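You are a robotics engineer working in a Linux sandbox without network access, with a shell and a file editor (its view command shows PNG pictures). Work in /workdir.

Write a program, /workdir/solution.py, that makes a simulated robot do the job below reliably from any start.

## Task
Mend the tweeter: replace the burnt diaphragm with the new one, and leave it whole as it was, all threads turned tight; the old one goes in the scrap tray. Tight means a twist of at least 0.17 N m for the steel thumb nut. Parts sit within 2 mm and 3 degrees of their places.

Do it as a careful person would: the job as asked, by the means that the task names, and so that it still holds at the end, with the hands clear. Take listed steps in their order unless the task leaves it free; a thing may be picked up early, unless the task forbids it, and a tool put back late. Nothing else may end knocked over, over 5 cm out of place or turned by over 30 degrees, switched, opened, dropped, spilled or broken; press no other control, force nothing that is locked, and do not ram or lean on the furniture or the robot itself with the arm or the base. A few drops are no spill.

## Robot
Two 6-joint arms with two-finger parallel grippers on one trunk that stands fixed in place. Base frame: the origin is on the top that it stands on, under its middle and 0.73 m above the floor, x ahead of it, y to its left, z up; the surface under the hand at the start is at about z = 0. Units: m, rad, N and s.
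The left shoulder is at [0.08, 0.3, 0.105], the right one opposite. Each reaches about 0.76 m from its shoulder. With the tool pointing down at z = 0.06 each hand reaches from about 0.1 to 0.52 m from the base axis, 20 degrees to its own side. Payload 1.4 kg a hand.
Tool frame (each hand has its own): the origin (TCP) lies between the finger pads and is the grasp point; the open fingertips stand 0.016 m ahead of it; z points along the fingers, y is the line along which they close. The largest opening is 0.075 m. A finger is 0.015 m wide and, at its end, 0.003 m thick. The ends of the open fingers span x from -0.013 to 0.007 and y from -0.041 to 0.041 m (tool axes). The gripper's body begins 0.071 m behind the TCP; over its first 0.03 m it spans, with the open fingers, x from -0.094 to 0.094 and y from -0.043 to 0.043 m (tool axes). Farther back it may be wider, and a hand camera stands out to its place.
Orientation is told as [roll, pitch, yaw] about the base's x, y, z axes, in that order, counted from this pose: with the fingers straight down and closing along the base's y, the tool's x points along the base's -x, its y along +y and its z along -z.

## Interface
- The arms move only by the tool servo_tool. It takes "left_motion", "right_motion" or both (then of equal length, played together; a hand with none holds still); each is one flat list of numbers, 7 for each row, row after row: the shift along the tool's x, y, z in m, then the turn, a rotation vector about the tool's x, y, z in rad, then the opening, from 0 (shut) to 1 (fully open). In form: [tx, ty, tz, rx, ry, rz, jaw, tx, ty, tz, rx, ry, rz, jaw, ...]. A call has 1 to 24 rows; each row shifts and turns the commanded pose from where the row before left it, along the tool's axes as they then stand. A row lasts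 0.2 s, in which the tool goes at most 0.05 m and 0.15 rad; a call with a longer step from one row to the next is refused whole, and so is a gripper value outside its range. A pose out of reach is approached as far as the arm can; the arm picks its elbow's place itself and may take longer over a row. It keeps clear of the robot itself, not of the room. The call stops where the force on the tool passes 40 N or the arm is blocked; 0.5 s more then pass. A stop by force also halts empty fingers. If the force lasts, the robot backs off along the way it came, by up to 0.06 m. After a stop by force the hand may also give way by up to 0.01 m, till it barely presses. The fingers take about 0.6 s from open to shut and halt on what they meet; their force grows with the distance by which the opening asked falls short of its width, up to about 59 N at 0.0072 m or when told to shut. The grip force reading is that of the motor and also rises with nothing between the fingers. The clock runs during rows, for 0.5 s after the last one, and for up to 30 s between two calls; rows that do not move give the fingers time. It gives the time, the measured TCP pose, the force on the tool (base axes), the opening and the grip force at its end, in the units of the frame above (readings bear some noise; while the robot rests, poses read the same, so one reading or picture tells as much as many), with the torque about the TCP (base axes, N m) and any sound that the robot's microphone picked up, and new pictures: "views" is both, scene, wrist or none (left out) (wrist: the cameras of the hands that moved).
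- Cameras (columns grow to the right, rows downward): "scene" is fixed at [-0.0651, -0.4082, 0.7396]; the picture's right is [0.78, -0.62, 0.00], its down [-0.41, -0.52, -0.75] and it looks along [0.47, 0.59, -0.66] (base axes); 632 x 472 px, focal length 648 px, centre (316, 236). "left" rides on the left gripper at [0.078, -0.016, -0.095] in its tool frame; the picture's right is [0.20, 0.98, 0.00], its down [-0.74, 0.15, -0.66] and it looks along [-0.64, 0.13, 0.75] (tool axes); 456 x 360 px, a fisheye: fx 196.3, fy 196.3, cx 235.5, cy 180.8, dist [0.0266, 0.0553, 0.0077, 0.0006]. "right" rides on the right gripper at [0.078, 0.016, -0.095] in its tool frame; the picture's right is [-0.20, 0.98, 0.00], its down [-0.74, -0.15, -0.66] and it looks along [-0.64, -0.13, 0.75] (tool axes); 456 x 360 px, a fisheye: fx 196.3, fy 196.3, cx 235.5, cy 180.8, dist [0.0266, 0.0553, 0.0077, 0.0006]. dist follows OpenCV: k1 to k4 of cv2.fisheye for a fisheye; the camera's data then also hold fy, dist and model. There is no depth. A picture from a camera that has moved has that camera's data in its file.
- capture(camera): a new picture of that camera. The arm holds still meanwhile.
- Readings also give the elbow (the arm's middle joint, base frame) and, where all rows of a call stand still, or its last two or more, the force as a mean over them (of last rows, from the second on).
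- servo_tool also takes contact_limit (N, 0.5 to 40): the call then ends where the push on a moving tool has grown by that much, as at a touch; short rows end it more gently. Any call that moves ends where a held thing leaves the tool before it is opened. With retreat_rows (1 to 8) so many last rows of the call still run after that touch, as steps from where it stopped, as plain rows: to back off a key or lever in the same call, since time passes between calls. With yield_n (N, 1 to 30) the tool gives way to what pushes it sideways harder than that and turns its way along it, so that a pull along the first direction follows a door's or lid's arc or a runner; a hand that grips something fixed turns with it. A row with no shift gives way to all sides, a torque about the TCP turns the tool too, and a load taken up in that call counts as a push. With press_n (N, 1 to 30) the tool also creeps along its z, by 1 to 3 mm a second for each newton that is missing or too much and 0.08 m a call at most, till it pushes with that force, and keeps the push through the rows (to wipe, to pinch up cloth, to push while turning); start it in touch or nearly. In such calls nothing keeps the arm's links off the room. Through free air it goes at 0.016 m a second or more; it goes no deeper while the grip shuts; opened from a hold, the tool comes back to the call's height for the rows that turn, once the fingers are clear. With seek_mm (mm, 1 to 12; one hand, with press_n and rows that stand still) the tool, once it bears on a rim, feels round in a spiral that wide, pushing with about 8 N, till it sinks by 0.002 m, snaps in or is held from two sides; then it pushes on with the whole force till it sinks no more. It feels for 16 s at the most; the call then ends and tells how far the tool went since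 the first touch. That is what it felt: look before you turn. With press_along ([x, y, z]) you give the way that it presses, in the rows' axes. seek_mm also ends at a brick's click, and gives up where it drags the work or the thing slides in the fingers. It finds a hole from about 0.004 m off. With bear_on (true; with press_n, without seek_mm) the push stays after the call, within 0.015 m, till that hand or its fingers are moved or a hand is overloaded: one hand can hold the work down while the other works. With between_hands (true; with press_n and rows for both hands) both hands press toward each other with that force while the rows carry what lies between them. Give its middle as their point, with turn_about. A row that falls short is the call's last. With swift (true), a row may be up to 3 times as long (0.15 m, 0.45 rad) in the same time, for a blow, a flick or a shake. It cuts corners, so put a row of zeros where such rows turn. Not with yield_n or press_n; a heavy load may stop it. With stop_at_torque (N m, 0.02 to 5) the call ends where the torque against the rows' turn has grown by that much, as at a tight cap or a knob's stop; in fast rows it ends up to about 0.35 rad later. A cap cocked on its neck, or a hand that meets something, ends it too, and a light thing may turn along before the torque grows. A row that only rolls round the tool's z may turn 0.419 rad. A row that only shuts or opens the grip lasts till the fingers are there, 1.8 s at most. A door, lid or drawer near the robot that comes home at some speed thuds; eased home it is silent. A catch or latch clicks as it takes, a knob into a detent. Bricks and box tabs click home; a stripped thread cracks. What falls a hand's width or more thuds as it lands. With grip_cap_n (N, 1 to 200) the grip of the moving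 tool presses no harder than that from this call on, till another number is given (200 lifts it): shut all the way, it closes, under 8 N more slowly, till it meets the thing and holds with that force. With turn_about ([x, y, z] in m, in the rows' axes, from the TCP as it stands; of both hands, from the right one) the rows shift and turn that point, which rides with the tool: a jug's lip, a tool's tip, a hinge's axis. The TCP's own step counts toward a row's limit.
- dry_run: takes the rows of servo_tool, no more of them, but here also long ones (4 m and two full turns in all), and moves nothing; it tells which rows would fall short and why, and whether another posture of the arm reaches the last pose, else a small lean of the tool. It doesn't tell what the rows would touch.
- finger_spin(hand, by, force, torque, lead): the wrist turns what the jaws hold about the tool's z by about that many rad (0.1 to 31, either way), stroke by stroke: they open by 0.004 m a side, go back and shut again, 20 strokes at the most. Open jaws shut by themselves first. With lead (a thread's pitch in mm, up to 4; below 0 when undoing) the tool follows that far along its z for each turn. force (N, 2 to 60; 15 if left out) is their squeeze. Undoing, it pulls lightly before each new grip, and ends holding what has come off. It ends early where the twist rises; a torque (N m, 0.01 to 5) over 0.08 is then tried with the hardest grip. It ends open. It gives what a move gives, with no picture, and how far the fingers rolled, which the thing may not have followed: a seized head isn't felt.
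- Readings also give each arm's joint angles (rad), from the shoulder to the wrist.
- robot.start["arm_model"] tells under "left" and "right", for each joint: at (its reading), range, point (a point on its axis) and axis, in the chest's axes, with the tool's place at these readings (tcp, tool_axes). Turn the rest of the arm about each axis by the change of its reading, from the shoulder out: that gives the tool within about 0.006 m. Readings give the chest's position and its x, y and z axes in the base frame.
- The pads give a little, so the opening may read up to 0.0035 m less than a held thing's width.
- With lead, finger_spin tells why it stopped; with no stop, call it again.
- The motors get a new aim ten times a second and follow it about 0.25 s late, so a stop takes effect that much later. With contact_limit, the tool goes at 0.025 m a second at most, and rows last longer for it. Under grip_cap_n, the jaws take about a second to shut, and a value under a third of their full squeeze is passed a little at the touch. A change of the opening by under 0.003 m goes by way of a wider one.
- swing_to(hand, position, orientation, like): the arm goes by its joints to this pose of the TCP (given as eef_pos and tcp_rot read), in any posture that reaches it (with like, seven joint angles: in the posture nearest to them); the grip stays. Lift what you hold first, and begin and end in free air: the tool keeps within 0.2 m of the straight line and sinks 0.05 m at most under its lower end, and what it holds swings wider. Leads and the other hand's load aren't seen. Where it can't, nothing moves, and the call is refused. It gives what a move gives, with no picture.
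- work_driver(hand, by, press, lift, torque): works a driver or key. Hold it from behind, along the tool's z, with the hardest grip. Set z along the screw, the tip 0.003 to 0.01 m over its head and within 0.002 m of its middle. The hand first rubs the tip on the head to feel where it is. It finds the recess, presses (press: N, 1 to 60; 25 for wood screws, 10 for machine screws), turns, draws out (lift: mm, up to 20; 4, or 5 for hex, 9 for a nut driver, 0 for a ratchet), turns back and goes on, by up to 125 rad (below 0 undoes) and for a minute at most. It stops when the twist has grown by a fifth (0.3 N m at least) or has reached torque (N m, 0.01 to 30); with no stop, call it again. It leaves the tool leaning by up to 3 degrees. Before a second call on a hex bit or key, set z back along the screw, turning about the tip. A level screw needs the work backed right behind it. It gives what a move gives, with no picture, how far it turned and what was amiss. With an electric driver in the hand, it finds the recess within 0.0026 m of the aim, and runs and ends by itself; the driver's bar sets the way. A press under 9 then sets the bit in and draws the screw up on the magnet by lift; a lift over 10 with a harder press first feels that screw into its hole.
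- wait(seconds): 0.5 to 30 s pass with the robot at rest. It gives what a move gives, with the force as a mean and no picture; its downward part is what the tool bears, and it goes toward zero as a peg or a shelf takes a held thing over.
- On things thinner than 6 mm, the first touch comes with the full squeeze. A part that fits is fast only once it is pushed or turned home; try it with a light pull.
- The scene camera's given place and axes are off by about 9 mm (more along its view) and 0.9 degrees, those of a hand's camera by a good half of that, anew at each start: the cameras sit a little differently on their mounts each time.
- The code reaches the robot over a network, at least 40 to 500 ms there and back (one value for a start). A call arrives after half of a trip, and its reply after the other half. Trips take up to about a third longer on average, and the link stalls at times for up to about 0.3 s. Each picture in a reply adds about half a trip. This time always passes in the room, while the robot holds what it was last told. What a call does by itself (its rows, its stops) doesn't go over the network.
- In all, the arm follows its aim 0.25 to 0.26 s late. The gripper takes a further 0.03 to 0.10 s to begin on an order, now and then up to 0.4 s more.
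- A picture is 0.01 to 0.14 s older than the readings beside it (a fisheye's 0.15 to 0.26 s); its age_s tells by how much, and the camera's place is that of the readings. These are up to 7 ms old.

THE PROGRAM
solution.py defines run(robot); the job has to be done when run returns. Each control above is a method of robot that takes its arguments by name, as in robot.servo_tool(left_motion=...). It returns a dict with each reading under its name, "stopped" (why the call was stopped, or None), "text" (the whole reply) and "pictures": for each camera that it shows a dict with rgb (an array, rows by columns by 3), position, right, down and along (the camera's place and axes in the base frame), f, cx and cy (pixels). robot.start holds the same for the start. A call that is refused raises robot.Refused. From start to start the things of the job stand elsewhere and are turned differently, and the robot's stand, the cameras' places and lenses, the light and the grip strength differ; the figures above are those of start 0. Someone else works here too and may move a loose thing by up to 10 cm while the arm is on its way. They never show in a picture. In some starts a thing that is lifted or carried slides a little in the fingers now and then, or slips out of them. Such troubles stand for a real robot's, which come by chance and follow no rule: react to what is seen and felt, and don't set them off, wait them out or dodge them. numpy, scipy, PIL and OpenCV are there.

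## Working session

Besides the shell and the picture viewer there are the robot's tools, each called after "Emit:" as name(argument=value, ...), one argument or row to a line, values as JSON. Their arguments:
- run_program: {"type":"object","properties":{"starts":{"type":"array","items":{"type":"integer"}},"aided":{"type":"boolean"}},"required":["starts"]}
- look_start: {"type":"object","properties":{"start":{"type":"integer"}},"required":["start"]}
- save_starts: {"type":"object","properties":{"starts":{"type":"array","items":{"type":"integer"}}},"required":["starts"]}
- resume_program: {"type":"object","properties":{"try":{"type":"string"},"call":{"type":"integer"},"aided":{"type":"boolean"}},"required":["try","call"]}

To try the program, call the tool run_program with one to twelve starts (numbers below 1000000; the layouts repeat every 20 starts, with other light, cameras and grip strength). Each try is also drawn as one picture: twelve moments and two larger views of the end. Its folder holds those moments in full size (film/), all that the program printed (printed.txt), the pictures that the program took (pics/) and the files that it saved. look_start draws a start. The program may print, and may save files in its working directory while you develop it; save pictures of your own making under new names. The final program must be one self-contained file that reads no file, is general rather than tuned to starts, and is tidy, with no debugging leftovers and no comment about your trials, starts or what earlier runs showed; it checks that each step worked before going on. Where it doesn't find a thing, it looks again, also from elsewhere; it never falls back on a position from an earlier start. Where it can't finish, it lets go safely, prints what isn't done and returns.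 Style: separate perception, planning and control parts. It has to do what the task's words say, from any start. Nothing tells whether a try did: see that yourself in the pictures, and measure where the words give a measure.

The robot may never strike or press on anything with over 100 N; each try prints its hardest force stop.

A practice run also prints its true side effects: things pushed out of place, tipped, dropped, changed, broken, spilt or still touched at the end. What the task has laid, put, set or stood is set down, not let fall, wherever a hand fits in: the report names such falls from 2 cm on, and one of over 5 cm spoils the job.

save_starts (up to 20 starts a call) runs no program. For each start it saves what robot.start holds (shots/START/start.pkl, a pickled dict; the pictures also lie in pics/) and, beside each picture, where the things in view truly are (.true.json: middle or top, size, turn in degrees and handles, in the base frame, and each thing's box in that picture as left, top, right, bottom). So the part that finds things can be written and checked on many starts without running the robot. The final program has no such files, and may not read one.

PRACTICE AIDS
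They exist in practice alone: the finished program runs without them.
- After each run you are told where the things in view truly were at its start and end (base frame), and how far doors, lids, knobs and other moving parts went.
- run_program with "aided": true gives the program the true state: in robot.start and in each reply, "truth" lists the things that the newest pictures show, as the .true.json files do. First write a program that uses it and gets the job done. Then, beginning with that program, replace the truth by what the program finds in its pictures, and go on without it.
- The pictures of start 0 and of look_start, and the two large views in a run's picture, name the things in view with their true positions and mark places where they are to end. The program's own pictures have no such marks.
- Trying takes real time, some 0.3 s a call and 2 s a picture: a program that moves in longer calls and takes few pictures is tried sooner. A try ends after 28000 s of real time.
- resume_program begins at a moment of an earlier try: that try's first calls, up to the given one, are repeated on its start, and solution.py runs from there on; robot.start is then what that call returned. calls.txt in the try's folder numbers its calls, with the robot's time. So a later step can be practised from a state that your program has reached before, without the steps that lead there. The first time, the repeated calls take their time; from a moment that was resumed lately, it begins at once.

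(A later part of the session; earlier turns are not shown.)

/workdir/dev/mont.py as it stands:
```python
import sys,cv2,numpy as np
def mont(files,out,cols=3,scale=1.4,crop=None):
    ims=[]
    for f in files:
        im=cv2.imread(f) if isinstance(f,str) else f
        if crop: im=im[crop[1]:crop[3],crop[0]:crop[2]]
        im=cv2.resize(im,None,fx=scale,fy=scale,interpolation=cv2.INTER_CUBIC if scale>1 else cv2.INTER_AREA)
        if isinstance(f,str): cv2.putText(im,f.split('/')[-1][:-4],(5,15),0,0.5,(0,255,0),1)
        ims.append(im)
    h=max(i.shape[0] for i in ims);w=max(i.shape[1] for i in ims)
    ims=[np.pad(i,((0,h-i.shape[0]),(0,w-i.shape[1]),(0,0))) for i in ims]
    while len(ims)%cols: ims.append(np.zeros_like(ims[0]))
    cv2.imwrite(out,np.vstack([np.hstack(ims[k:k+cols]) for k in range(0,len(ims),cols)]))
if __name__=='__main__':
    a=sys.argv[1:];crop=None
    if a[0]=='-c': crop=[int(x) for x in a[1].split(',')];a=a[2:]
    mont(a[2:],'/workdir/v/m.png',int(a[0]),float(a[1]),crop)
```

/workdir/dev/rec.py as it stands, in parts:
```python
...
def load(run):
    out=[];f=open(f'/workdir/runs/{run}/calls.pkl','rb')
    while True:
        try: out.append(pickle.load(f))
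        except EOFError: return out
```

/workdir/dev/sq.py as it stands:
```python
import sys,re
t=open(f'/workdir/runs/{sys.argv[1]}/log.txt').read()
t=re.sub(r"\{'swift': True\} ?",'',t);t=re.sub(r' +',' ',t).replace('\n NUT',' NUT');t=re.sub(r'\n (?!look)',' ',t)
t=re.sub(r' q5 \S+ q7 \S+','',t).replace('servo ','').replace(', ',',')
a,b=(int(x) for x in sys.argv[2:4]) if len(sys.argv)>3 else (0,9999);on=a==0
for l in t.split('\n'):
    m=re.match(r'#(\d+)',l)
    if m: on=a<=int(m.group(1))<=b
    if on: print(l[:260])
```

```bash
cd /workdir; python3 dev/sq.py 006_start13 15 200 | cut -c1-230 | head -110
```

```text
#15 t27.5 w4 o0.0359 g0.0 F[-1.9,1.5,-1.0] T[-0.03,-0.04,-0.01]  at [408.3 66.3 126.1] tilt [10.5 -7.3] yaw -0.60 lag [ 0.1 -0.3 -1.6 0.2 0.1 0.2]
 look #16 149 0 0.07 jump [ 0.4 0.2 0. 0. -0.1 -0. ] at [409.6 66.8 126.3]
#17 t29.5 w2 o0.0359 g0.0 F[2.6,-2.1,0.9] T[0.02,0.03,-0.04]  at [408.5 66.5 93.6] tilt [10. -6.7] yaw -0.59 lag [-0. -0.4 3.1 -0.3 -0.3 0.1]
 look #18 129 0 0.09 jump [ 0.2 0.5 -0.6 0. 0. -0. ] at [408.4 66.2 92.9]
span -1.5000000000000004 1.4500000000000006
#19 t34.2 w9 o0.024 g21.4 F[-8.0,6.6,0.5] T[-0.15,-0.11,-0.05]  stroke at [408.3 65.3 96.9] tilt [8.3 9.8] yaw 0.86 lag [ 0.4 -1.8 0. -0.3 0.2 0.1] NUT [0.41,0.065,0.089] 77.0 0 [0.077,0.102]
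#20 t39.6 w14 o0.0239 g15.1 F[5.0,-3.5,1.8] T[-0.14,-0.05,-0.1]  stroke at [408.8 65.2 98.2] tilt [ 8.2 10. ] yaw 0.85 lag [-0.1 -1.6 -0.8 -0.6 0. 0.2] NUT [0.41,0.065,0.09] -116.0 0 [0.077,0.102]
#21 t44.8 w11 o0.0246 g20.9 F[-0.2,1.3,-0.4] T[-0.03,0.09,-0.08]  stroke at [408.3 65.1 97.4] tilt [8.5 9.7] yaw 0.85 lag [ 0.4 -1.5 0.3 -0.3 0.2 0.3] NUT [0.41,0.065,0.09] 53.0 0 [0.078,0.103]
#22 t50.2 w13 o0.0239 g15.0 F[-6.9,6.9,0.5] T[-0.19,-0.16,-0.1]  stroke at [408.2 64.6 98. ] tilt [8.2 9.9] yaw 0.85 lag [ 0.5 -1. 0.1 -0.5 -0. 0.2] NUT [0.41,0.065,0.09] -145.0 0 [0.078,0.103]
#23 t55.6 w13 o0.0243 g20.9 F[-3.9,3.9,0.1] T[-0.01,0.08,-0.05]  stroke at [407.8 64.2 98.3] tilt [ 8.1 10. ] yaw 0.86 lag [ 0.9 -0.6 0.3 -0.6 -0.1 0.2] NUT [0.41,0.065,0.091] 23.0 0 [0.078,0.103]
#24 t61.0 w12 o0.0238 g15.6 F[-6.7,6.7,-3.0] T[-0.24,-0.07,-0.08]  stroke at [408. 64.6 98.8] tilt [ 7.3 10.3] yaw 0.86 lag [ 0.8 -1.1 7.4 -0.8 -0.8 -0.1] NUT [0.41,0.065,0.091] -175.0 0 [0.079,0.104]
#25 t66.3 w11 o0.0244 g20.8 F[-6.1,4.7,-2.8] T[-0.11,0.07,-0.08]  stroke at [407.9 64.4 100. ] tilt [ 7.5 10.2] yaw 0.85 lag [ 0.9 -0.8 6.6 -0.8 -0.8 0.4] NUT [0.41,0.065,0.092] -6.0 0 [0.079,0.104]
#26 t71.6 w9 o0.0243 g16.0 F[-7.2,5.6,-4.2] T[-0.05,-0.16,-0.07]  stroke at [408.7 65.7 99.7] tilt [ 7.3 10.3] yaw 0.86 lag [ 0. -2.2 7.2 -0.9 -0.9 -0. ] NUT [0.41,0.065,0.092] 159.0 0 [0.079,0.104]
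#27 t76.8 w9 o0.0244 g16.9 F[-6.5,5.8,-5.9] T[-0.16,-0.12,-0.08]  stroke at [407.8 64.4 99.7] tilt [ 7.1 10.4] yaw 0.85 lag [ 1.1 -0.8 7.7 -1. -1.1 0.3] NUT [0.41,0.065,0.092] -31.0 0 [0.08,0.105]
#28 t82.1 w9 o0.0242 g18.0 F[-8.1,6.7,-2.9] T[-0.17,-0.15,-0.07]  stroke at [408.5 65.2 100.1] tilt [ 7.3 10.1] yaw 0.86 lag [ 0.3 -1.7 7.6 -0.7 -0.9 0. ] NUT [0.41,0.065,0.093] 136.0 0 [0.08,0.105]
#29 t87.5 w11 o0.0241 g14.0 F[-7.2,6.4,-6.2] T[-0.27,-0.06,-0.06]  stroke at [407.5 63.9 100.6] tilt [ 7.1 10.2] yaw 0.85 lag [ 1.4 -0.4 7.6 -0.9 -1.1 0.4] NUT [0.41,0.065,0.093] -56.0 0 [0.081,0.106]
#30 t92.8 w10 o0.0242 g20.8 F[-6.5,5.9,-6.5] T[-0.2,-0.12,-0.08]  stroke at [407.5 63.8 100.2] tilt [ 6.9 10.4] yaw 0.86 lag [ 1.4 -0.2 8.4 -1. -1.3 0.2] NUT [0.41,0.065,0.093] 112.0 0 [0.081,0.106]
#31 t98.2 w10 o0.024 g14.6 F[-2.0,2.7,-2.6] T[-0.04,0.01,-0.08]  stroke at [408.3 63.8 105.4] tilt [ 7.6 10.1] yaw 0.86 lag [ 0.5 -0.3 3.3 -0.6 -0.6 0. ] NUT [0.411,0.064,0.098] -85.0 0 [0.085,0.111]
#32 t103.5 w10 o0.0242 g21.4 F[-8.0,5.9,-4.1] T[-0.05,-0.03,-0.02]  stroke at [408.4 63.7 106.4] tilt [7.8 9.8] yaw 0.85 lag [ 0.4 -0.2 2.6 -0.4 -0.4 0.3] NUT [0.411,0.064,0.099] 82.0 0 [0.087,0.112]
#33 t104.7 w3 o0.0242 g20.9 F[1.3,0.2,-0.5] T[-0.02,-0.03,0.0]  pull at [410.8 62.5 112. ] tilt [8.2 9.5] yaw 0.86 lag [-2. 1. 1.8 -0. 0. 0.1] NUT [0.413,0.063,0.105] 82.0 0 [0.092,0.117]
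FREE after 6.573293012891934 0.10225863441031349
 look #34 169 0 0.15 jump [ 0.3 0.2 -0.1 -0. 0. 0.1] at [410.8 62.8 112.3]
#35 t108.5 w5 o0.0242 g21.1 F[-1.1,0.6,-1.3] T[0.03,-0.03,0.03]  at [411.2 66.8 117.3] tilt [10. -6.4] yaw -0.58 lag [-2.8 -0.7 4.7 -0.5 -0.4 -0.4]
 look #36 138 0 0.07 jump [ 0.4 0.2 -0.1 0.1 -0.1 0. ] at [411.3 66.2 117.6] NUT [0.413,0.064,0.11] -1.0 1 [0.097,0.122]
#37 t112.1 w4 o0.0242 g21.1 F[0.4,0.1,0.2] T[0.0,0.0,-0.03]  at [267.3 105.2 44.2] tilt [10.2 -7.1] yaw -0.59 lag [-2. 0.9 0.3 0.1 -0.2 -0.1]
 look #38 101 0 0.05 jump [-0.4 -0. -0. -0.1 0.1 -0. ] at [266.6 104.4 44.2] NUT [0.268,0.105,0.037] -1.0 1 [0.024,0.05]
#39 t114.5 w4 o0.0242 g21.0 F[-1.8,0.8,6.6] T[0.01,-0.6,0.04]  at [269.1 104.7 38.9] tilt [11.5 -7.1] yaw -0.58 lag [-3.9 1.4 -9.7 0.3 1.1 -0.5] NUT [0.271,0.104,0.032] -1.0 2 [0.019,0.045]
 look #40 96 0 0.06 jump [-0.3 0.1 0.3 0.1 -0.1 -0.2] at [269. 104.5 39.4]
#41 t116.6 w4 o0.0356 g0.1 F[-4.2,-2.3,6.6] T[0.2,-0.77,0.0]  grip at [265.3 100.2 38.6] tilt [11.1 -8. ] yaw -0.61 lag [ 0.1 6.3 -9.2 1. 0.7 0.7] NUT [0.27,0.102,0.024] -1.0 0 [0.011,0.036]
#42 t117.9 w2 o0.0364 g0.1 F[-0.4,-1.0,-0.8] T[-0.01,0.01,-0.02]  at [264.8 104.5 66.1] tilt [10. -6.8] yaw -0.60 lag [ 0.7 1.7 3.6 -0.2 -0.3 0.3]
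 look #43 115 0 0.05 jump [-0.9 -0.5 -0.2 -0.1 0.2 -0.3] at [264.1 103.2 65.5] NUT [0.27,0.102,0.024] 0.0 0 [0.011,0.036]
#44 t120.3 w2 o0.0358 g0.0 F[-3.4,-0.9,8.7] T[-0.03,-0.83,0.05]  at [266.4 103.3 40.6] tilt [10.6 -7.3] yaw -0.59 lag [-1.1 2.8 -9.2 0.3 0.2 0.1]
 look #45 110 0 0.06 jump [-0.6 -0.4 0.4 -0.1 -0. -0.2] at [266.6 103. 41.3]
#46 t122.2 w3 o0.024 g17.2 F[-1.1,-0.1,7.6] T[0.15,0.06,0.02]  grip at [267.3 104.1 40.4] tilt [10.8 -7.5] yaw -0.59 lag [-1.9 2.1 -8.5 0.6 0.2 -0.2] NUT [0.27,0.102,0.024] 0.0 0 [0.011,0.036]
#47 t125.2 w4 o0.024 g17.1 F[-6.5,4.6,-3.6] T[0.01,-0.04,0.07]  at [408.9 64.7 122.6] tilt [10.4 -6.9] yaw -0.59 lag [-0.5 1.5 1.9 -0. -0. -0.2]
 look #48 138 0 0.10 jump [-1. -1.1 0.4 0. -0.1 -0.2] at [408.8 63.6 122.8] NUT [0.412,0.061,0.105] 0.0 1 [0.093,0.118]
#49 t127.0 w2 o0.0241 g17.1 F[2.0,-1.5,3.7] T[0.09,0.05,0.0]  at [410. 63.4 116.6] tilt [10.8 -7.2] yaw -0.59 lag [-1.7 2.7 -4.3 0.3 0.5 -0.1]
 look #50 134 0 0.10 jump [-0.7 -1.3 0.5 0. -0.1 -0.2] at [410.1 62.7 116.9] NUT [0.413,0.06,0.1] 0.0 2 [0.087,0.113]
#51 t128.8 w3 o0.0241 g16.7 F[2.8,-2.9,5.2] T[0.1,0.06,0.01]  at [410.3 63. 116.6] tilt [11. -7.3] yaw -0.59 lag [-1.9 3.1 -7.3 0.4 0.6 -0.1] NUT [0.413,0.06,0.1] 0.0 3 [0.087,0.113]
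#52 t129.9 w2 o0.0241 g17.1 F[2.0,-1.9,6.3] T[0.06,0.11,0.01]  at [410.2 63.1 116.3] tilt [11.2 -7.5] yaw -0.59 lag [ -1.9 3. -10.1 0.6 0.9 -0.1] NUT [0.413,0.061,0.1] 0.0 2 [0.087,0.113]
#53 t131.1 w2 o0.0241 g16.9 F[0.7,-1.8,6.6] T[0.14,0.13,0.04]  at [410.3 63. 116. ] tilt [11.7 -7.9] yaw -0.59 lag [ -2. 3.1 -12.9 1. 1.3 -0.2] NUT [0.413,0.06,0.1] 0.0 3 [0.086,0.113]
#54 t132.2 w3 o0.0241 g17.3 F[1.8,-1.8,7.4] T[0.13,0.12,0.04]  at [412.8 61.2 114.5] tilt [12.3 -8.2] yaw -0.59 lag [ -4.5 4.9 -14.7 1.4 1.9 -0.2] NUT [0.415,0.059,0.099] 0.0 11 [0.084,0.115]
 look #55 130 0 0.08 jump [-0.5 -0.9 1.4 -0. -0.2 -0.2] at [413.2 60.8 115.5]
#56 {'swift': True,'stop_at_torque': 0.25} t134.6 w5 o0.0241 g16.9 F[-9.5,4.3,-1.1] T[-0.02,-0.03,0.07]  on at [408.3 60.1 115.5] tilt [ -5.8 -12.7] yaw -2.09 lag [ 2.6 6.6 -10.6 2. 0.4 0.1] NUT [0.408,0.057,0.099] -85.0 12 [0.083
#57 t135.8 w2 o0.0241 g17.1 F[-2.8,0.5,-1.0] T[-0.09,0.01,0.01]  pull at [408.6 60.2 116.3] tilt [ -6.4 -12.2] yaw -2.09 lag [ 2.4 6.6 -1.1 1.4 -0.2 0.1] NUT [0.408,0.057,0.099] -86.0 12 [0.083,0.115]
#58 t139.4 w4 o0.0211 g0.1 F[-2.5,1.3,-1.0] T[-0.04,0.0,0.01]  back at [409.5 61.8 107.8] tilt [8.2 9.2] yaw 0.86 lag [-0.7 1.7 0.6 0.2 0. 0.1] NUT [0.379,0.028,0.089] 6.0 180 [0.077,0.102]
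#59 {'swift': True,'stop_at_torque': 0.25} t141.8 w3 o0.0211 g0.1 F[-6.4,5.1,-2.5] T[0.02,-0.11,0.05]  on at [413.4 67.2 104.3] tilt [ -5.9 -10.9] yaw -2.08 lag [-2.4 -0.5 0.7 0. 0.2 -0.5] NUT [0.379,0.028,0.089] 6.0 180 [0.077,0.
#60 t143.0 w1 o0.0211 g0.1 F[-2.3,2.0,-1.2] T[0.02,-0.01,0.0]  pull at [413.8 66.7 114.7] tilt [ -5.8 -11. ] yaw -2.08 lag [-2.9 -0.1 0.2 0.1 0.4 -0.4] NUT [0.379,0.028,0.089] 6.0 180 [0.077,0.102]
#61 t146.6 w3 o0.0211 g0.1 F[-1.3,-0.3,0.1] T[0.03,-0.03,0.01]  back at [408.8 61.1 107.6] tilt [8.2 9.1] yaw 0.86 lag [-0. 2.4 0.3 0.4 0. 0.2] NUT [0.379,0.028,0.089] 6.0 180 [0.077,0.102]
#62 {'swift': True,'stop_at_torque': 0.25} t149.0 w2 o0.0211 g0.1 F[-6.9,6.1,-3.4] T[-0.05,0.0,0.03]  on at [413.3 66.9 103.4] tilt [ -6. -10.7] yaw -2.08 lag [-2.3 -0.2 1.2 -0.2 0.2 -0.4] NUT [0.379,0.028,0.089] 6.0 180 [0.077,0.
#63 t150.1 w2 o0.0211 g0.2 F[-2.5,2.1,-1.4] T[0.01,0.02,-0.01]  pull at [412.5 67. 113.7] tilt [ -5.9 -10.8] yaw -2.08 lag [-1.5 -0.3 0.8 -0.1 0.3 -0.4] NUT [0.379,0.028,0.089] 6.0 180 [0.077,0.102]
#64 t154.0 w3 o0.0211 g0.0 F[-0.4,0.3,-1.2] T[-0.02,-0.01,0.0]  back at [409.4 62.1 106.8] tilt [8. 9.5] yaw 0.86 lag [-0.7 1.4 0.8 0. -0.1 0.1] NUT [0.379,0.028,0.089] 6.0 180 [0.077,0.102]
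#65 {'swift': True,'stop_at_torque': 0.25} t156.4 w2 o0.0211 g0.0 F[-5.6,5.0,-3.4] T[0.01,-0.05,0.1]  on at [413.1 67.4 103.3] tilt [ -6.2 -10.8] yaw -2.09 lag [-2.1 -0.7 0.9 -0.1 0. -0.2] NUT [0.379,0.028,0.089] 6.0 180 [0.077,0.
#66 t160.0 w3 o0.0211 g0.1 F[-1.1,0.3,-0.3] T[-0.01,-0.02,-0.02]  back at [408.8 62.2 106.8] tilt [8.3 9.4] yaw 0.86 lag [-0.1 1.3 0.4 0.1 0.1 0.1] NUT [0.379,0.028,0.089] 6.0 180 [0.077,0.102]
#67 {'swift': True,'stop_at_torque': 0.25} t162.4 w2 o0.0211 g0.0 F[-2.1,1.2,-1.5] T[0.02,-0.08,0.05]  on at [412.7 67.7 103.2] tilt [ -6.2 -10.6] yaw -2.09 lag [-1.8 -1. 0.7 -0.2 0. -0.2] NUT [0.379,0.028,0.089] 6.0 180 [0.077,0.
#68 t166.0 w3 o0.0211 g0.0 F[-1.7,2.0,-0.8] T[-0.02,0.0,0.03]  back at [408.5 62.2 105.9] tilt [8.2 9.3] yaw 0.86 lag [0.2 1.3 1. 0.1 0. 0.2] NUT [0.379,0.028,0.089] 6.0 180 [0.077,0.102]
#69 {'swift': True,'stop_at_torque': 0.25} t168.4 w2 o0.0211 g0.0 F[6.8,-5.2,2.9] T[0.06,0.0,0.05]  on at [414.3 67.4 101.8] tilt [ -5.8 -10.9] yaw -2.08 lag [-3.4 -0.7 1.6 0.1 0.3 -0.4] NUT [0.379,0.028,0.089] 6.0 180 [0.077,0.10
#70 t172.0 w3 o0.0211 g0.1 F[-2.4,0.8,-1.1] T[-0.02,0.0,-0.03]  back at [408.8 62.1 106.4] tilt [8.4 9.3] yaw 0.86 lag [-0.1 1.4 -0. 0.2 0.2 0.2] NUT [0.379,0.028,0.089] 6.0 180 [0.077,0.102]
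#71 {'swift': True,'stop_at_torque': 0.25} t174.4 w2 o0.0211 g0.1 F[6.6,-4.2,2.1] T[0.11,0.02,0.04]  on at [413.5 67.4 102.2] tilt [ -5.8 -10.9] yaw -2.08 lag [-2.6 -0.7 0.8 0.1 0.3 -0.4] NUT [0.379,0.028,0.089] 6.0 180 [0.077,0.1
#72 t178.0 w3 o0.0211 g0.1 F[-0.6,-0.5,1.0] T[-0.01,0.07,-0.01]  back at [408.5 62.3 105.5] tilt [8. 9.4] yaw 0.86 lag [ 0.2 1.2 0.6 0.1 -0.2 0.1] NUT [0.379,0.028,0.089] 6.0 180 [0.077,0.102]
#73 {'swift': True,'stop_at_torque': 0.25} t180.4 w2 o0.0211 g0.0 F[-2.8,0.8,-0.1] T[-0.04,-0.02,0.04]  on at [411.6 68.1 101.3] tilt [ -6.1 -10.8] yaw -2.08 lag [-0.7 -1.4 1.4 -0.1 0.1 -0.5] NUT [0.379,0.028,0.089] 6.0 180 [0.077
#74 t184.0 w3 o0.0211 g0.1 F[-1.6,1.1,-0.8] T[-0.02,0.03,-0.01]  back at [407.2 62.7 104.4] tilt [8.2 9.2] yaw 0.86 lag [ 1.5 0.8 1.3 0.2 -0. 0.1] NUT [0.379,0.028,0.089] 6.0 180 [0.077,0.102]
#75 {'swift': True,'stop_at_torque': 0.25} t186.4 w3 o0.0211 g0.1 F[-6.6,5.0,-3.6] T[-0.03,-0.01,0.05]  on at [412.4 68.4 101.6] tilt [ -6.2 -10.7] yaw -2.08 lag [-1.5 -1.7 0.9 -0.2 -0.1 -0.5] NUT [0.379,0.028,0.089] 6.0 180 [0.07
#76 t190.3 w3 o0.0211 g0.1 F[-1.9,0.9,-0.2] T[-0.02,-0.01,-0.04]  back at [407.8 62.8 104. ] tilt [8.3 9.4] yaw 0.86 lag [1. 0.8 1.3 0.1 0.2 0. ] NUT [0.379,0.028,0.089] 6.0 180 [0.077,0.102]
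#77 {'swift': True,'stop_at_torque': 0.25} t192.8 w2 o0.0211 g0.0 F[-7.3,3.3,-3.2] T[0.0,-0.06,0.06]  on at [412.1 67.8 100.2] tilt [ -6.2 -10.9] yaw -2.08 lag [-1.2 -1.1 1.8 -0. -0.1 -0.4] NUT [0.379,0.028,0.089] 6.0 180 [0.077,0
#78 t196.6 w3 o0.0211 g0.1 F[-2.4,1.5,-1.5] T[-0.02,0.0,-0.02]  back at [407.6 62.4 104. ] tilt [8.3 9.4] yaw 0.86 lag [1.2 1.2 1. 0.1 0.1 0.2] NUT [0.379,0.028,0.089] 6.0 180 [0.077,0.102]
#79 {'swift': True,'stop_at_torque': 0.25} t199.1 w3 o0.0211 g0.0 F[-4.5,2.0,-2.1] T[0.02,-0.06,0.06]  on at [411.7 69.1 100.3] tilt [ -6. -10.7] yaw -2.08 lag [-0.8 -2.4 1.3 -0.1 0.2 -0.4] NUT [0.379,0.028,0.089] 6.0 180 [0.077,0
#80 t202.6 w3 o0.0211 g0.2 F[-1.6,1.2,-0.6] T[-0.04,-0.04,-0.02]  back at [407.6 63. 103.4] tilt [8.3 9.4] yaw 0.86 lag [1.2 0.6 1.2 0.1 0.1 0.1] NUT [0.379,0.028,0.089] 6.0 180 [0.077,0.102]
#81 {'swift': True,'stop_at_torque': 0.25} t205.0 w2 o0.0211 g0.0 F[2.0,-1.4,0.7] T[0.01,-0.08,0.08]  on at [411.8 69.3 99.4] tilt [ -6.1 -10.8] yaw -2.08 lag [-0.9 -2.6 1.8 -0.1 0. -0.6] NUT [0.379,0.028,0.089] 6.0 180 [0.077,0.1
#82 t208.6 w3 o0.0211 g0.0 F[-1.5,1.7,-0.2] T[-0.02,-0.01,-0.01]  back at [407.5 63.5 102.9] tilt [8.2 9.3] yaw 0.86 lag [1.3 0. 1.3 0.1 0. 0.1] NUT [0.379,0.028,0.089] 6.0 180 [0.077,0.102]
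#83 {'swift': True,'stop_at_torque': 0.25} t211.2 w3 o0.0211 g0.0 F[3.3,-2.0,0.9] T[-0.02,0.01,0.06]  on at [410.3 68.3 99.8] tilt [ -6.1 -10.8] yaw -2.08 lag [ 0.7 -1.6 1.1 -0.1 0.1 -0.5] NUT [0.379,0.028,0.089] 6.0 180 [0.077,0.
#84 t214.8 w3 o0.0211 g0.1 F[-2.3,1.1,-1.0] T[-0.06,0.0,-0.01]  back at [407.1 63.2 102.4] tilt [8.4 9.4] yaw 0.86 lag [ 1.7 0.4 1.3 0.1 0.2 -0.1] NUT [0.379,0.028,0.089] 6.0 180 [0.077,0.102]
#85 {'swift': True,'stop_at_torque': 0.25} t217.3 w2 o0.0211 g0.1 F[5.8,-3.8,3.0] T[0.05,0.07,0.09]  on at [411.1 68. 99.2] tilt [ -6. -10.8] yaw -2.08 lag [-0.1 -1.3 1.3 -0.1 0.1 -0.4] NUT [0.379,0.028,0.089] 6.0 180 [0.077,0.102
#86 t220.9 w3 o0.0211 g0.1 F[-1.8,1.5,-0.6] T[-0.02,0.01,-0.01]  back at [407.2 62.9 102.5] tilt [8.4 9.2] yaw 0.86 lag [ 1.6 0.6 0.9 0.3 0.3 -0.2] NUT [0.379,0.028,0.089] 6.0 180 [0.077,0.102]
#87 {'swift': True,'stop_at_torque': 0.25} t223.3 w3 o0.0211 g0.1 F[5.5,-3.5,1.5] T[0.04,-0.01,0.03]  on at [411.8 68.1 99. ] tilt [ -5.7 -11. ] yaw -2.08 lag [-0.8 -1.4 1. 0.1 0.4 -0.5] NUT [0.379,0.028,0.089] 6.0 180 [0.077,0.10
#88 t226.9 w3 o0.0211 g0.0 F[-1.8,1.1,-1.0] T[-0.03,0.0,-0.04]  back at [406.4 63. 101.3] tilt [8.2 9.4] yaw 0.86 lag [ 2.4 0.6 1.8 0.1 0. -0.1] NUT [0.379,0.028,0.089] 6.0 180 [0.077,0.102]
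#89 {'swift': True,'stop_at_torque': 0.25} t229.4 w2 o0.0211 g0.0 F[5.2,-4.0,1.6] T[0.0,0.07,0.05]  on at [410.9 68.8 99.3] tilt [ -5.8 -10.7] yaw -2.08 lag [ 0.1 -2.1 0.4 -0.1 0.3 -0.7] NUT [0.379,0.028,0.089] 6.0 180 [0.077,0.10
#90 t233.1 w3 o0.0211 g0.1 F[-1.0,-0.8,-0.5] T[-0.02,0.02,0.01]  back at [406.8 63.3 101. ] tilt [8. 9.5] yaw 0.86 lag [ 2. 0.2 1.7 0. -0.1 -0.2] NUT [0.379,0.028,0.089] 6.0 180 [0.077,0.102]
#91 {'swift': True,'stop_at_torque': 0.25} t235.4 w2 o0.0211 g0.0 F[-7.1,4.8,-3.2] T[0.04,-0.01,0.08]  on at [409.8 68.1 97.3] tilt [ -6.2 -10.6] yaw -2.09 lag [ 1.2 -1.4 2.2 -0.3 -0.1 -0.3] NUT [0.379,0.028,0.089] 6.0 180 [0.077,
#92 t239.1 w3 o0.0211 g0.0 F[-2.3,0.6,-0.8] T[-0.03,0.0,-0.04]  back at [406.1 63.2 100.7] tilt [8.3 9.2] yaw 0.86 lag [ 2.7 0.3 1.5 0.3 0.1 -0. ] NUT [0.379,0.028,0.089] 6.0 180 [0.077,0.102]
#93 {'swift': True,'stop_at_torque': 0.25} t241.6 w2 o0.0211 g0.1 F[-5.4,4.1,-1.7] T[0.02,-0.08,0.03]  on at [409.8 68.9 96.4] tilt [ -6.3 -10.7] yaw -2.08 lag [ 1.2 -2.2 2.7 -0.2 -0.1 -0.4] NUT [0.379,0.028,0.089] 6.0 180 [0.077,
#94 t245.2 w3 o0.0211 g0.0 F[-2.4,0.7,-1.4] T[0.0,-0.01,-0.03]  back at [405.6 63.3 100.1] tilt [8.1 9.2] yaw 0.86 lag [ 3.2 0.2 1.9 0.2 -0.1 -0. ] NUT [0.379,0.028,0.089] 6.0 180 [0.077,0.102]
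#95 {'swift': True,'stop_at_torque': 0.25} t247.6 w2 o0.0211 g0.0 F[6.4,-3.8,1.7] T[0.03,0.07,0.04]  on at [410.5 68.5 97. ] tilt [ -5.7 -11. ] yaw -2.08 lag [ 0.5 -1.8 1.5 0.1 0.4 -0.5] NUT [0.379,0.028,0.089] 6.0 180 [0.077,0.10
#96 t251.2 w4 o0.0211 g0.0 F[-0.8,0.3,-0.4] T[-0.03,-0.03,0.0]  back at [406.3 63.4 99.9] tilt [8.4 9.1] yaw 0.86 lag [2.5 0.1 1.6 0.4 0.2 0.1] NUT [0.379,0.028,0.089] 6.0 180 [0.077,0.102]
#97 {'swift': True,'stop_at_torque': 0.25} t253.5 w3 o0.0211 g0.1 F[-5.2,3.9,-2.1] T[0.0,-0.09,0.07]  on at [411.2 69.3 96.2] tilt [ -5.9 -10.9] yaw -2.08 lag [-0.2 -2.7 2. 0. 0.2 -0.6] NUT [0.379,0.028,0.089] 6.0 180 [0.077,0.102
#98 t257.1 w3 o0.0211 g0.0 F[-1.8,2.0,-1.4] T[0.02,0.01,-0.02]  back at [406. 63.7 99.1] tilt [8.3 9.2] yaw 0.86 lag [ 2.8 -0.2 2. 0.2 0.1 0.1] NUT [0.379,0.028,0.089] 6.0 180 [0.077,0.102]
#99 {'swift': True,'stop_at_torque': 0.25} t259.5 w2 o0.0211 g0.1 F[2.0,-1.6,-0.6] T[-0.06,-0.05,0.05]  on at [409.8 69.7 95.4] tilt [ -6.1 -10.4] yaw -2.08 lag [ 1.2 -3.1 2.6 -0.4 0. -0.4] NUT [0.379,0.028,0.089] 6.0 180 [0.077,0
#100 t263.1 w3 o0.0211 g0.1 F[-2.0,0.6,0.1] T[-0.02,-0.02,0.0]  back at [405.5 63.6 99.4] tilt [8.3 9.4] yaw 0.85 lag [ 3.3 -0. 1.4 0. 0.1 0.2] NUT [0.379,0.028,0.089] 6.0 180 [0.077,0.102]
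#101 {'swift': True,'stop_at_torque': 0.25} t265.7 w3 o0.0211 g0.1 F[4.8,-4.3,1.5] T[0.08,-0.03,0.06]  on at [410.2 69.2 95.6] tilt [ -6.1 -10.9] yaw -2.08 lag [ 0.8 -2.6 1.9 -0. 0. -0.6] NUT [0.379,0.028,0.089] 6.0 180 [0.077,0.1
#102 t269.3 w3 o0.0211 g0.1 F[-1.6,0.3,-0.1] T[-0.03,0.04,-0.03]  back at [405.8 63.6 98.7] tilt [7.9 9.4] yaw 0.86 lag [ 2.9 -0.1 1.9 0. -0.3 0.2] NUT [0.379,0.028,0.089] 6.0 180 [0.077,0.102]
#103 {'swift': True,'stop_at_torque': 0.25} t271.8 w3 o0.0211 g0.1 F[5.9,-2.4,1.8] T[0.01,0.08,-0.07]  on at [409.4 67.8 95.3] tilt [ -6.1 -10.9] yaw -2.08 lag [ 1.6 -1.2 1.8 0. 0. -0.4] NUT [0.379,0.028,0.089] 6.0 180 [0.077,0.10
#104 t275.4 w3 o0.0211 g0.2 F[-0.2,0.7,0.4] T[-0.02,0.01,0.01]  back at [406. 63.2 98.5] tilt [8.4 9.4] yaw 0.86 lag [2.7 0.4 1.5 0.1 0.2 0.2] NUT [0.379,0.028,0.089] 6.0 180 [0.077,0.102]
#105 {'swift': True,'stop_at_torque': 0.25} t277.8 w3 o0.0211 g0.2 F[-6.8,4.7,-2.7] T[0.03,-0.07,0.1]  on at [409.2 69.7 94.5] tilt [ -6.1 -10.8] yaw -2.08 lag [ 1.7 -3.1 2.2 -0.1 -0. -0.6] NUT [0.379,0.028,0.089] 6.0 180 [0.077,0
#106 t281.4 w3 o0.0211 g0.0 F[-1.9,0.8,-0.9] T[0.01,-0.02,-0.04]  back at [405.2 63.5 98.3] tilt [8.3 9.3] yaw 0.86 lag [3.6 0.1 1.4 0.2 0.1 0. ] NUT [0.379,0.028,0.089] 6.0 180 [0.077,0.102]
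#107 {'swift': True,'stop_at_torque': 0.25} t283.8 w3 o0.0211 g0.1 F[5.6,-4.0,3.4] T[0.04,0.09,0.04]  on at [409.5 68.2 94.4] tilt [ -5.7 -10.9] yaw -2.08 lag [ 1.5 -1.5 1.9 0. 0.5 -0.4] NUT [0.379,0.028,0.089] 6.0 180 [0.077,0.10
#108 t287.2 w3 o0.0211 g0.1 F[-2.4,1.0,-1.4] T[-0.04,0.01,-0.02]  back at [405.1 63.8 96.8] tilt [8.2 9.2] yaw 0.86 lag [ 3.7 -0.2 2.5 0.3 0. 0. ] NUT [0.379,0.028,0.089] 6.0 180 [0.077,0.102]
#109 {'swift': True,'stop_at_torque': 0.25} t289.7 w3 o0.0211 g0.1 F[5.5,-3.7,2.1] T[0.07,0.01,0.07]  on at [409.3 69. 93.7] tilt [ -5.9 -10.9] yaw -2.09 lag [ 1.7 -2.4 2.2 0.1 0.3 -0.3] NUT [0.379,0.028,0.089] 6.0 180 [0.077,0.10
#110 t293.3 w3 o0.0211 g0.1 F[-1.8,1.1,-1.0] T[-0.02,0.02,-0.03]  back at [404.5 64. 96.3] tilt [8. 9.3] yaw 0.86 lag [ 4.3 -0.4 2.7 0.2 -0.2 0.1] NUT [0.379,0.028,0.089] 6.0 180 [0.077,0.102]
#111 {'swift': True,'stop_at_torque': 0.25} t295.7 w4 o0.0211 g0.1 F[-2.1,1.7,-2.5] T[-0.03,-0.03,0.05]  on at [408.8 69.9 93.5] tilt [ -5.8 -10.8] yaw -2.08 lag [ 2.2 -3.3 2.1 -0.1 0.3 -0.7] NUT [0.379,0.028,0.089] 6.0 180 [0.077
#112 t299.4 w4 o0.0211 g0.1 F[-0.9,0.4,-1.2] T[-0.04,0.0,-0.02]  back at [404.7 63.6 96.3] tilt [8.1 9.3] yaw 0.86 lag [ 4.1 -0. 2.3 0.2 -0.1 -0.1] NUT [0.379,0.028,0.089] 6.0 180 [0.077,0.102]
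#113 {'swift': True,'stop_at_torque': 0.25} t301.9 w3 o0.0211 g0.0 F[5.0,-2.9,1.5] T[0.02,0.07,0.03]  on at [408. 68.7 94. ] tilt [ -5.8 -10.9] yaw -2.08 lag [ 3. -2. 1.1 0.1 0.3 -0.6] NUT [0.379,0.028,0.089] 6.0 180 [0.077,0.102]
#114 t305.4 w3 o0.0211 g0.0 F[-1.0,1.5,-1.3] T[-0.05,0.04,-0.01]  back at [404.6 64.5 95.8] tilt [8.4 9.3] yaw 0.86 lag [ 4.2 -0.9 2.3 0.2 0.2 0.1] NUT [0.379,0.028,0.089] 6.0 180 [0.077,0.102]
#115 {'swift': True,'stop_at_torque': 0.25} t308.3 w3 o0.0211 g0.1 F[4.5,-2.6,2.1] T[0.01,0.09,0.06]  on at [408. 69.1 93.5] tilt [ -5.9 -10.7] yaw -2.08 lag [ 3. -2.4 1.4 -0.2 0.2 -0.4] NUT [0.379,0.028,0.089] 6.0 180 [0.077,0.10
#116 t311.9 w4 o0.0211 g0.1 F[-2.3,0.6,-0.4] T[-0.03,-0.03,-0.01]  back at [404.7 64.3 95.4] tilt [8.1 9.4] yaw 0.86 lag [ 4.1 -0.7 2.4 0.1 -0. 0.1] NUT [0.379,0.028,0.089] 6.0 180 [0.077,0.102]
#117 {'swift': True,'stop_at_torque': 0.25} t314.4 w4 o0.0211 g0.0 F[-5.8,5.3,-1.7] T[-0.06,-0.02,0.04]  on at [408.3 68.5 92.5] tilt [ -5.9 -10.9] yaw -2.08 lag [ 2.7 -1.8 1.9 0. 0.2 -0.4] NUT [0.379,0.028,0.089] 6.0 180 [0.077,0
#118 t318.0 w5 o0.0211 g0.0 F[-1.2,1.2,-0.7] T[-0.03,0.02,-0.02]  back at [403.4 63.6 94.3] tilt [7.9 9.3] yaw 0.86 lag [ 5.4 -0. 3.3 0.2 -0.3 0.1] NUT [0.379,0.028,0.089] 6.0 180 [0.077,0.102]
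#119 {'swift': True,'stop_at_torque': 0.25} t320.4 w3 o0.0211 g0.0 F[-5.9,4.8,-1.8] T[-0.05,-0.01,0.05]  on at [407.6 70.6 92.1] tilt [ -5.9 -10.4] yaw -2.08 lag [ 3.4 -4. 2. -0.5 0.2 -0.7] NUT [0.379,0.028,0.089] 6.0 180 [0.077,0
#120 t324.0 w4 o0.0211 g0.0 F[-2.7,1.4,-1.1] T[-0.02,-0.04,-0.06]  back at [404.2 63.9 94.7] tilt [8.2 9.2] yaw 0.85 lag [ 4.6 -0.3 2.4 0.3 0. 0.2] NUT [0.379,0.028,0.089] 6.0 180 [0.077,0.102]
#121 {'swift': True,'stop_at_torque': 0.25} t326.8 w4 o0.0211 g0.1 F[-2.5,2.2,-0.8] T[0.01,0.01,0.08]  on at [407.9 70.4 92.2] tilt [ -6.1 -10.4] yaw -2.08 lag [ 3.1 -3.8 1.6 -0.4 0. -0.6] NUT [0.379,0.028,0.089] 6.0 180 [0.077,0.
#122 t330.4 w4 o0.0211 g0.0 F[-1.9,1.1,0.1] T[-0.04,0.0,-0.03]  back at [404.2 64.4 93.3] tilt [8.4 9.5] yaw 0.86 lag [ 4.6 -0.8 3.3 0. 0.2 0. ] NUT [0.379,0.028,0.089] 6.0 180 [0.077,0.102]
```

```bash
cd /workdir; for r in 006_start1 006_start5 006_start0; do python3 dev/sq.py $r | grep -v look | tail -4 | cut -c1-420; echo; done; grep -h -i -E "stopped|left the|torque" runs/006_start{0,1,5}/log.txt | grep -v "stop_at_torque': 0.25} t[0-9.]* w[0-9]* o[0-9.]* g[0-9.]* F\[[^]]*\] T\[[^]]*\]  $" | cut -c1-500
```

```text
#85 {'swift': True,'stop_at_torque': 0.25} t229.7 w9 o0.0236 g16.5 F[2.8,-2.2,2.6] T[0.08,0.07,0.1]  on at [410.9 66.5 101.9] tilt [ -5.4 -12.6] yaw -1.98 lag [-0.1 0.3 -1.1 1.2 -0.4 -0.6] NUT [0.41,0.065,0.089] -99.0 0 [0.077,0.102]
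#86 t233.5 w5 o0.024 g23.0 F[-1.5,0.5,0.4] T[0.05,-0.09,-0.04]  back at [410.3 66.2 102.5] tilt [8.6 8.7] yaw 0.80 lag [-1.6 -2.6 1.3 0.3 -0. 0.4] NUT [0.41,0.065,0.089] -100.0 0 [0.077,0.102]
#87 {'swift': True,'stop_at_torque': 0.25} t235.5 w4 o0.0236 g20.6 F[-0.2,-0.4,-0.3] T[0.23,-0.04,-0.08] stopped in row 4 (left hand): the torque grew by the amount asked; the commanded pose is now the measured one stopped in row 4 (left hand): the torque grew


#76 {'swift': True,'stop_at_torque': 0.25} t185.1 w8 o0.0244 g22.8 F[-2.0,3.4,-0.3] T[0.0,0.08,0.05]  on at [351.1 31.6 95.3] tilt [-8.9 -6.8] yaw -2.50 lag [-4. -2.7 0.1 -0.7 1.1 -0.9] NUT [0.346,0.027,0.089] -79.0 0 [0.077,0.102]
#77 t189.2 w8 o0.0238 g16.3 F[-1.9,1.4,-0.7] T[0.07,0.01,0.02]  back at [342.2 23.8 96.2] tilt [ 6.8 10.3] yaw 0.98 lag [ 2.3 2.4 2. 0.1 -0.2 0.4] NUT [0.346,0.027,0.089] -77.0 0 [0.077,0.102]
#78 {'swift': True,'stop_at_torque': 0.25} t192.2 w8 o0.0241 g21.7 F[-0.1,-0.2,-1.0] T[0.08,-0.1,-0.07] stopped in row 8 (left hand): the torque grew by the amount asked; the commanded pose is now the measured one stopped in row 8 (left hand): the torque grew 


#73 {'swift': True,'stop_at_torque': 0.25} t182.6 w8 o0.0244 g22.2 F[2.5,-2.3,0.8] T[0.0,0.09,0.05]  on at [346. 103.3 96.8] tilt [-11.1 -7.5] yaw -2.60 lag [ 1. -0.2 -2. 1.1 -0.4 -0.3] NUT [0.346,0.102,0.089] -87.0 0 [0.077,0.102]
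#74 t186.6 w6 o0.0234 g15.4 F[-2.3,1.0,-0.4] T[-0.01,-0.02,0.02]  back at [344.7 102.2 97.4] tilt [ 2.7 12.1] yaw 1.34 lag [ 0.3 -1.9 0.5 0. -0.2 0.2] NUT [0.346,0.102,0.089] -87.0 0 [0.077,0.102]
#75 {'swift': True,'stop_at_torque': 0.25} t189.7 w7 o0.0211 g0.1 F[0.7,-2.0,1.0] T[-0.04,0.04,-0.08] stopped in row 8 (left hand): the held thing left the tool; the commanded pose is now the measured one stopped in row 8 (left hand): the held thing left the t


#75 servo {'swift': True, 'stop_at_torque': 0.25} t189.7 w7 o0.0211 g0.1 F[0.7, -2.0, 1.0] T[-0.04, 0.04, -0.08] stopped in row 8 (left hand): the held thing left the tool; the commanded pose is now the measured one stopped in row 8 (left hand): the held thing left the tool; the commanded pose is now the measured one
#87 servo {'swift': True, 'stop_at_torque': 0.25} t235.5 w4 o0.0236 g20.6 F[-0.2, -0.4, -0.3] T[0.23, -0.04, -0.08] stopped in row 4 (left hand): the torque grew by the amount asked; the commanded pose is now the measured one stopped in row 4 (left hand): the torque grew by the amount asked; the commanded pose is now the measured one
#78 servo {'swift': True, 'stop_at_torque': 0.25} t192.2 w8 o0.0241 g21.7 F[-0.1, -0.2, -1.0] T[0.08, -0.1, -0.07] stopped in row 8 (left hand): the torque grew by the amount asked; the commanded pose is now the measured one stopped in row 8 (left hand): the torque grew by the amount asked; the commanded pose is now the measured one
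```

```bash
cd /workdir; for r in 006_start1 006_start5 006_start0; do tail -8 runs/$r/log.txt | grep -E "^ +on|NUT" | cut -c1-200; echo; done; python3 - <<'E'
import sys; sys.path.insert(0,'dev')
from rec import load
L=load('006_start1')
import json
for t in L[-1][2]['truth']: print(json.dumps(t)[:400])
print(L[-2][2]['text'])
E
ls runs/006_start1; cat runs/006_start1/calls.txt | tail -3 | cut -c1-300
```

```text
      NUT [0.41, 0.065, 0.089] -99.0 0 [0.077, 0.102]
      NUT [0.41, 0.065, 0.089] -100.0 0 [0.077, 0.102]
    on at [411.7  65.7 102. ] tilt [12.5 -1. ] yaw -0.01 lag [0. 0. 0. 0. 0. 0.] q5 1.22 q7 0.57
      NUT [0.41, 0.065, 0.089] -136.0 0 [0.076, 0.101]

      NUT [0.346, 0.027, 0.089] -79.0 0 [0.077, 0.102]
      NUT [0.346, 0.027, 0.089] -77.0 0 [0.077, 0.102]
    on at [345.6  36.6  95.5] tilt [  0.6 -10.8] yaw -1.53 lag [0. 0. 0. 0. 0. 0.] q5 1.13 q7 -0.76
      NUT [0.346, 0.027, 0.089] 176.0 0 [0.076, 0.101]

      NUT [0.346, 0.102, 0.089] -87.0 0 [0.077, 0.102]
      NUT [0.346, 0.102, 0.089] -87.0 0 [0.077, 0.102]
    on at [352.1  86.2  96.9] tilt [  7.5 -15.1] yaw -1.08 lag [0. 0. 0. 0. 0. 0.] q5 0.93 q7 -0.39
      NUT [0.346, 0.102, 0.089] -133.0 0 [0.076, 0.101]

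{"name": "new diaphragm", "centre": [0.389, 0.327, 0.02], "size": [0.056, 0.056, 0.018], "yaw": 105.0, "tilt": 0, "foot_top_z": [0.011, 0.029]}
{"name": "rear cover", "centre": [0.367, 0.065, 0.069], "size": [0.108, 0.11, 0.044], "yaw": -90.0, "tilt": 0, "foot_top_z": [0.047, 0.091]}
{"name": "steel thumb nut", "centre": [0.41, 0.065, 0.089], "size": [0.025, 0.025, 0.025], "yaw": -136.0, "tilt": 0, "foot_top_z": [0.076, 0.101]}
{"name": "steel thumb nut", "centre": [0.346, 0.102, 0.089], "size": [0.025, 0.025, 0.025], "yaw": -90.0, "tilt": 0, "foot_top_z": [0.076, 0.101]}
{"name": "steel thumb nut", "centre": [0.346, 0.028, 0.089], "size": [0.025, 0.025, 0.025], "yaw": -90.0, "tilt": 0, "foot_top_z": [0.076, 0.101]}
{"name": "scrap tray", "top": [0.387, -0.145, 0.015], "size": [0.112, 0.088], "yaw": -90.0}
{"name": "horn tweeter magnet", "centre": [0.367, 0.065, 0.049], "size": [0.112, 0.112, 0.076], "yaw": -90.0, "tilt": 0, "foot_top_z": [0.011, 0.088]}
{"name": "repair board", "centre": [0.357, 0.065, 0.006], "size": [0.74, 0.33, 0.011], "yaw": -90.0, "tilt": 0, "foot_top_z": [0.0, 0.011]}
{"name": "scrap tray", "centre": [0.387, -0.145, 0.023], "size": [0.12, 0.096, 0.024], "yaw": -90.0, "tilt": 0, "foot_top_z": [0.011, 0.035]}
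{"name": "tweeter leaflet", "centre": [0.65, 0.06, 0.133], "size": [0.42, 0.193, 0.265], "yaw": -93.0, "tilt": 0, "foot_top_z": [0.0, 0.265]}
{"name": "flight case left latch", "centre": [0.488, -0.617, -0.015], "handles": [[0.472, -0.62, -0.03]], "moves": "turns", "axis": [-1.0, 0.0, 0.0], "pivot": [0.495, -0.62, -0.03], "now": 0.0, "shut_open": [0.0, 70.0]}
clock: 235.5
left_eef_pos: [0.413, 0.0644, 0.1044]
left_tcp_rot: [-0.024, -0.22, 0.006]
left_ft_force: [-0.2, -0.4, -0.3]
left_ft_torque: [0.23, -0.04, -0.08]
left_opening: 0.0236
left_grip_force: 20.6
left_joint angles: [0.572, 0.565, 0.0, 1.161, 1.216, 1.67, 0.565]
left_elbow: [0.1949, 0.2153, 0.3281]
right_eef_pos: [0.3977, -0.2965, 0.1184]
right_tcp_rot: [0.005, 0.035, 0.0]
right_ft_force: [0.3, 0.0, -0.2]
right_ft_torque: [0.0, -0.03, 0.0]
right_opening: 0.0752
right_grip_force: 0.0
right_joint angles: [0.007, 0.466, 0.0, 1.283, 1.429, 1.566, 0.007]
right_elbow: [0.1965, -0.2982, 0.3413]
left joints allow a turn about the tool's z of: [2.793, -1.396]
chest position: [0.0001, 0.0002, 0.1052]
chest axes: [[1.0, 0.0, 0.0], [0.0, 1.0, 0.0], [0.0, 0.0, 1.0]]
stopped in row 4 (left hand): the torque grew by the amount asked; the commanded pose is now the measured one
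calls.pkl
calls.txt
film
film.png
log.txt
pics
printed.txt
solution.py
86 233.5 s servo_tool
87 235.5 s servo_tool
88 235.6 s capture
```

```bash
cd /workdir; ls runs/006_start13/film runs/006_start0/film | head -30; python3 dev/mont.py 2 1.1 runs/006_start13/film/$(ls runs/006_start13/film | sed -n 5p) runs/006_start0/film/$(ls runs/006_start0/film | sed -n 7p)
```

```text
runs/006_start0/film:
00_0s.png
01_12s.png
02_34s.png
03_46s.png
04_64s.png
05_76s.png
06_94s.png
07_105s.png
08_126s.png
09_142s.png
10_173s.png
11_190s.png

runs/006_start13/film:
00_0s.png
01_20s.png
02_45s.png
03_61s.png
04_82s.png
05_98s.png
06_125s.png
07_149s.png
08_197s.png
09_233s.png
10_293s.png
11_344s.png
```

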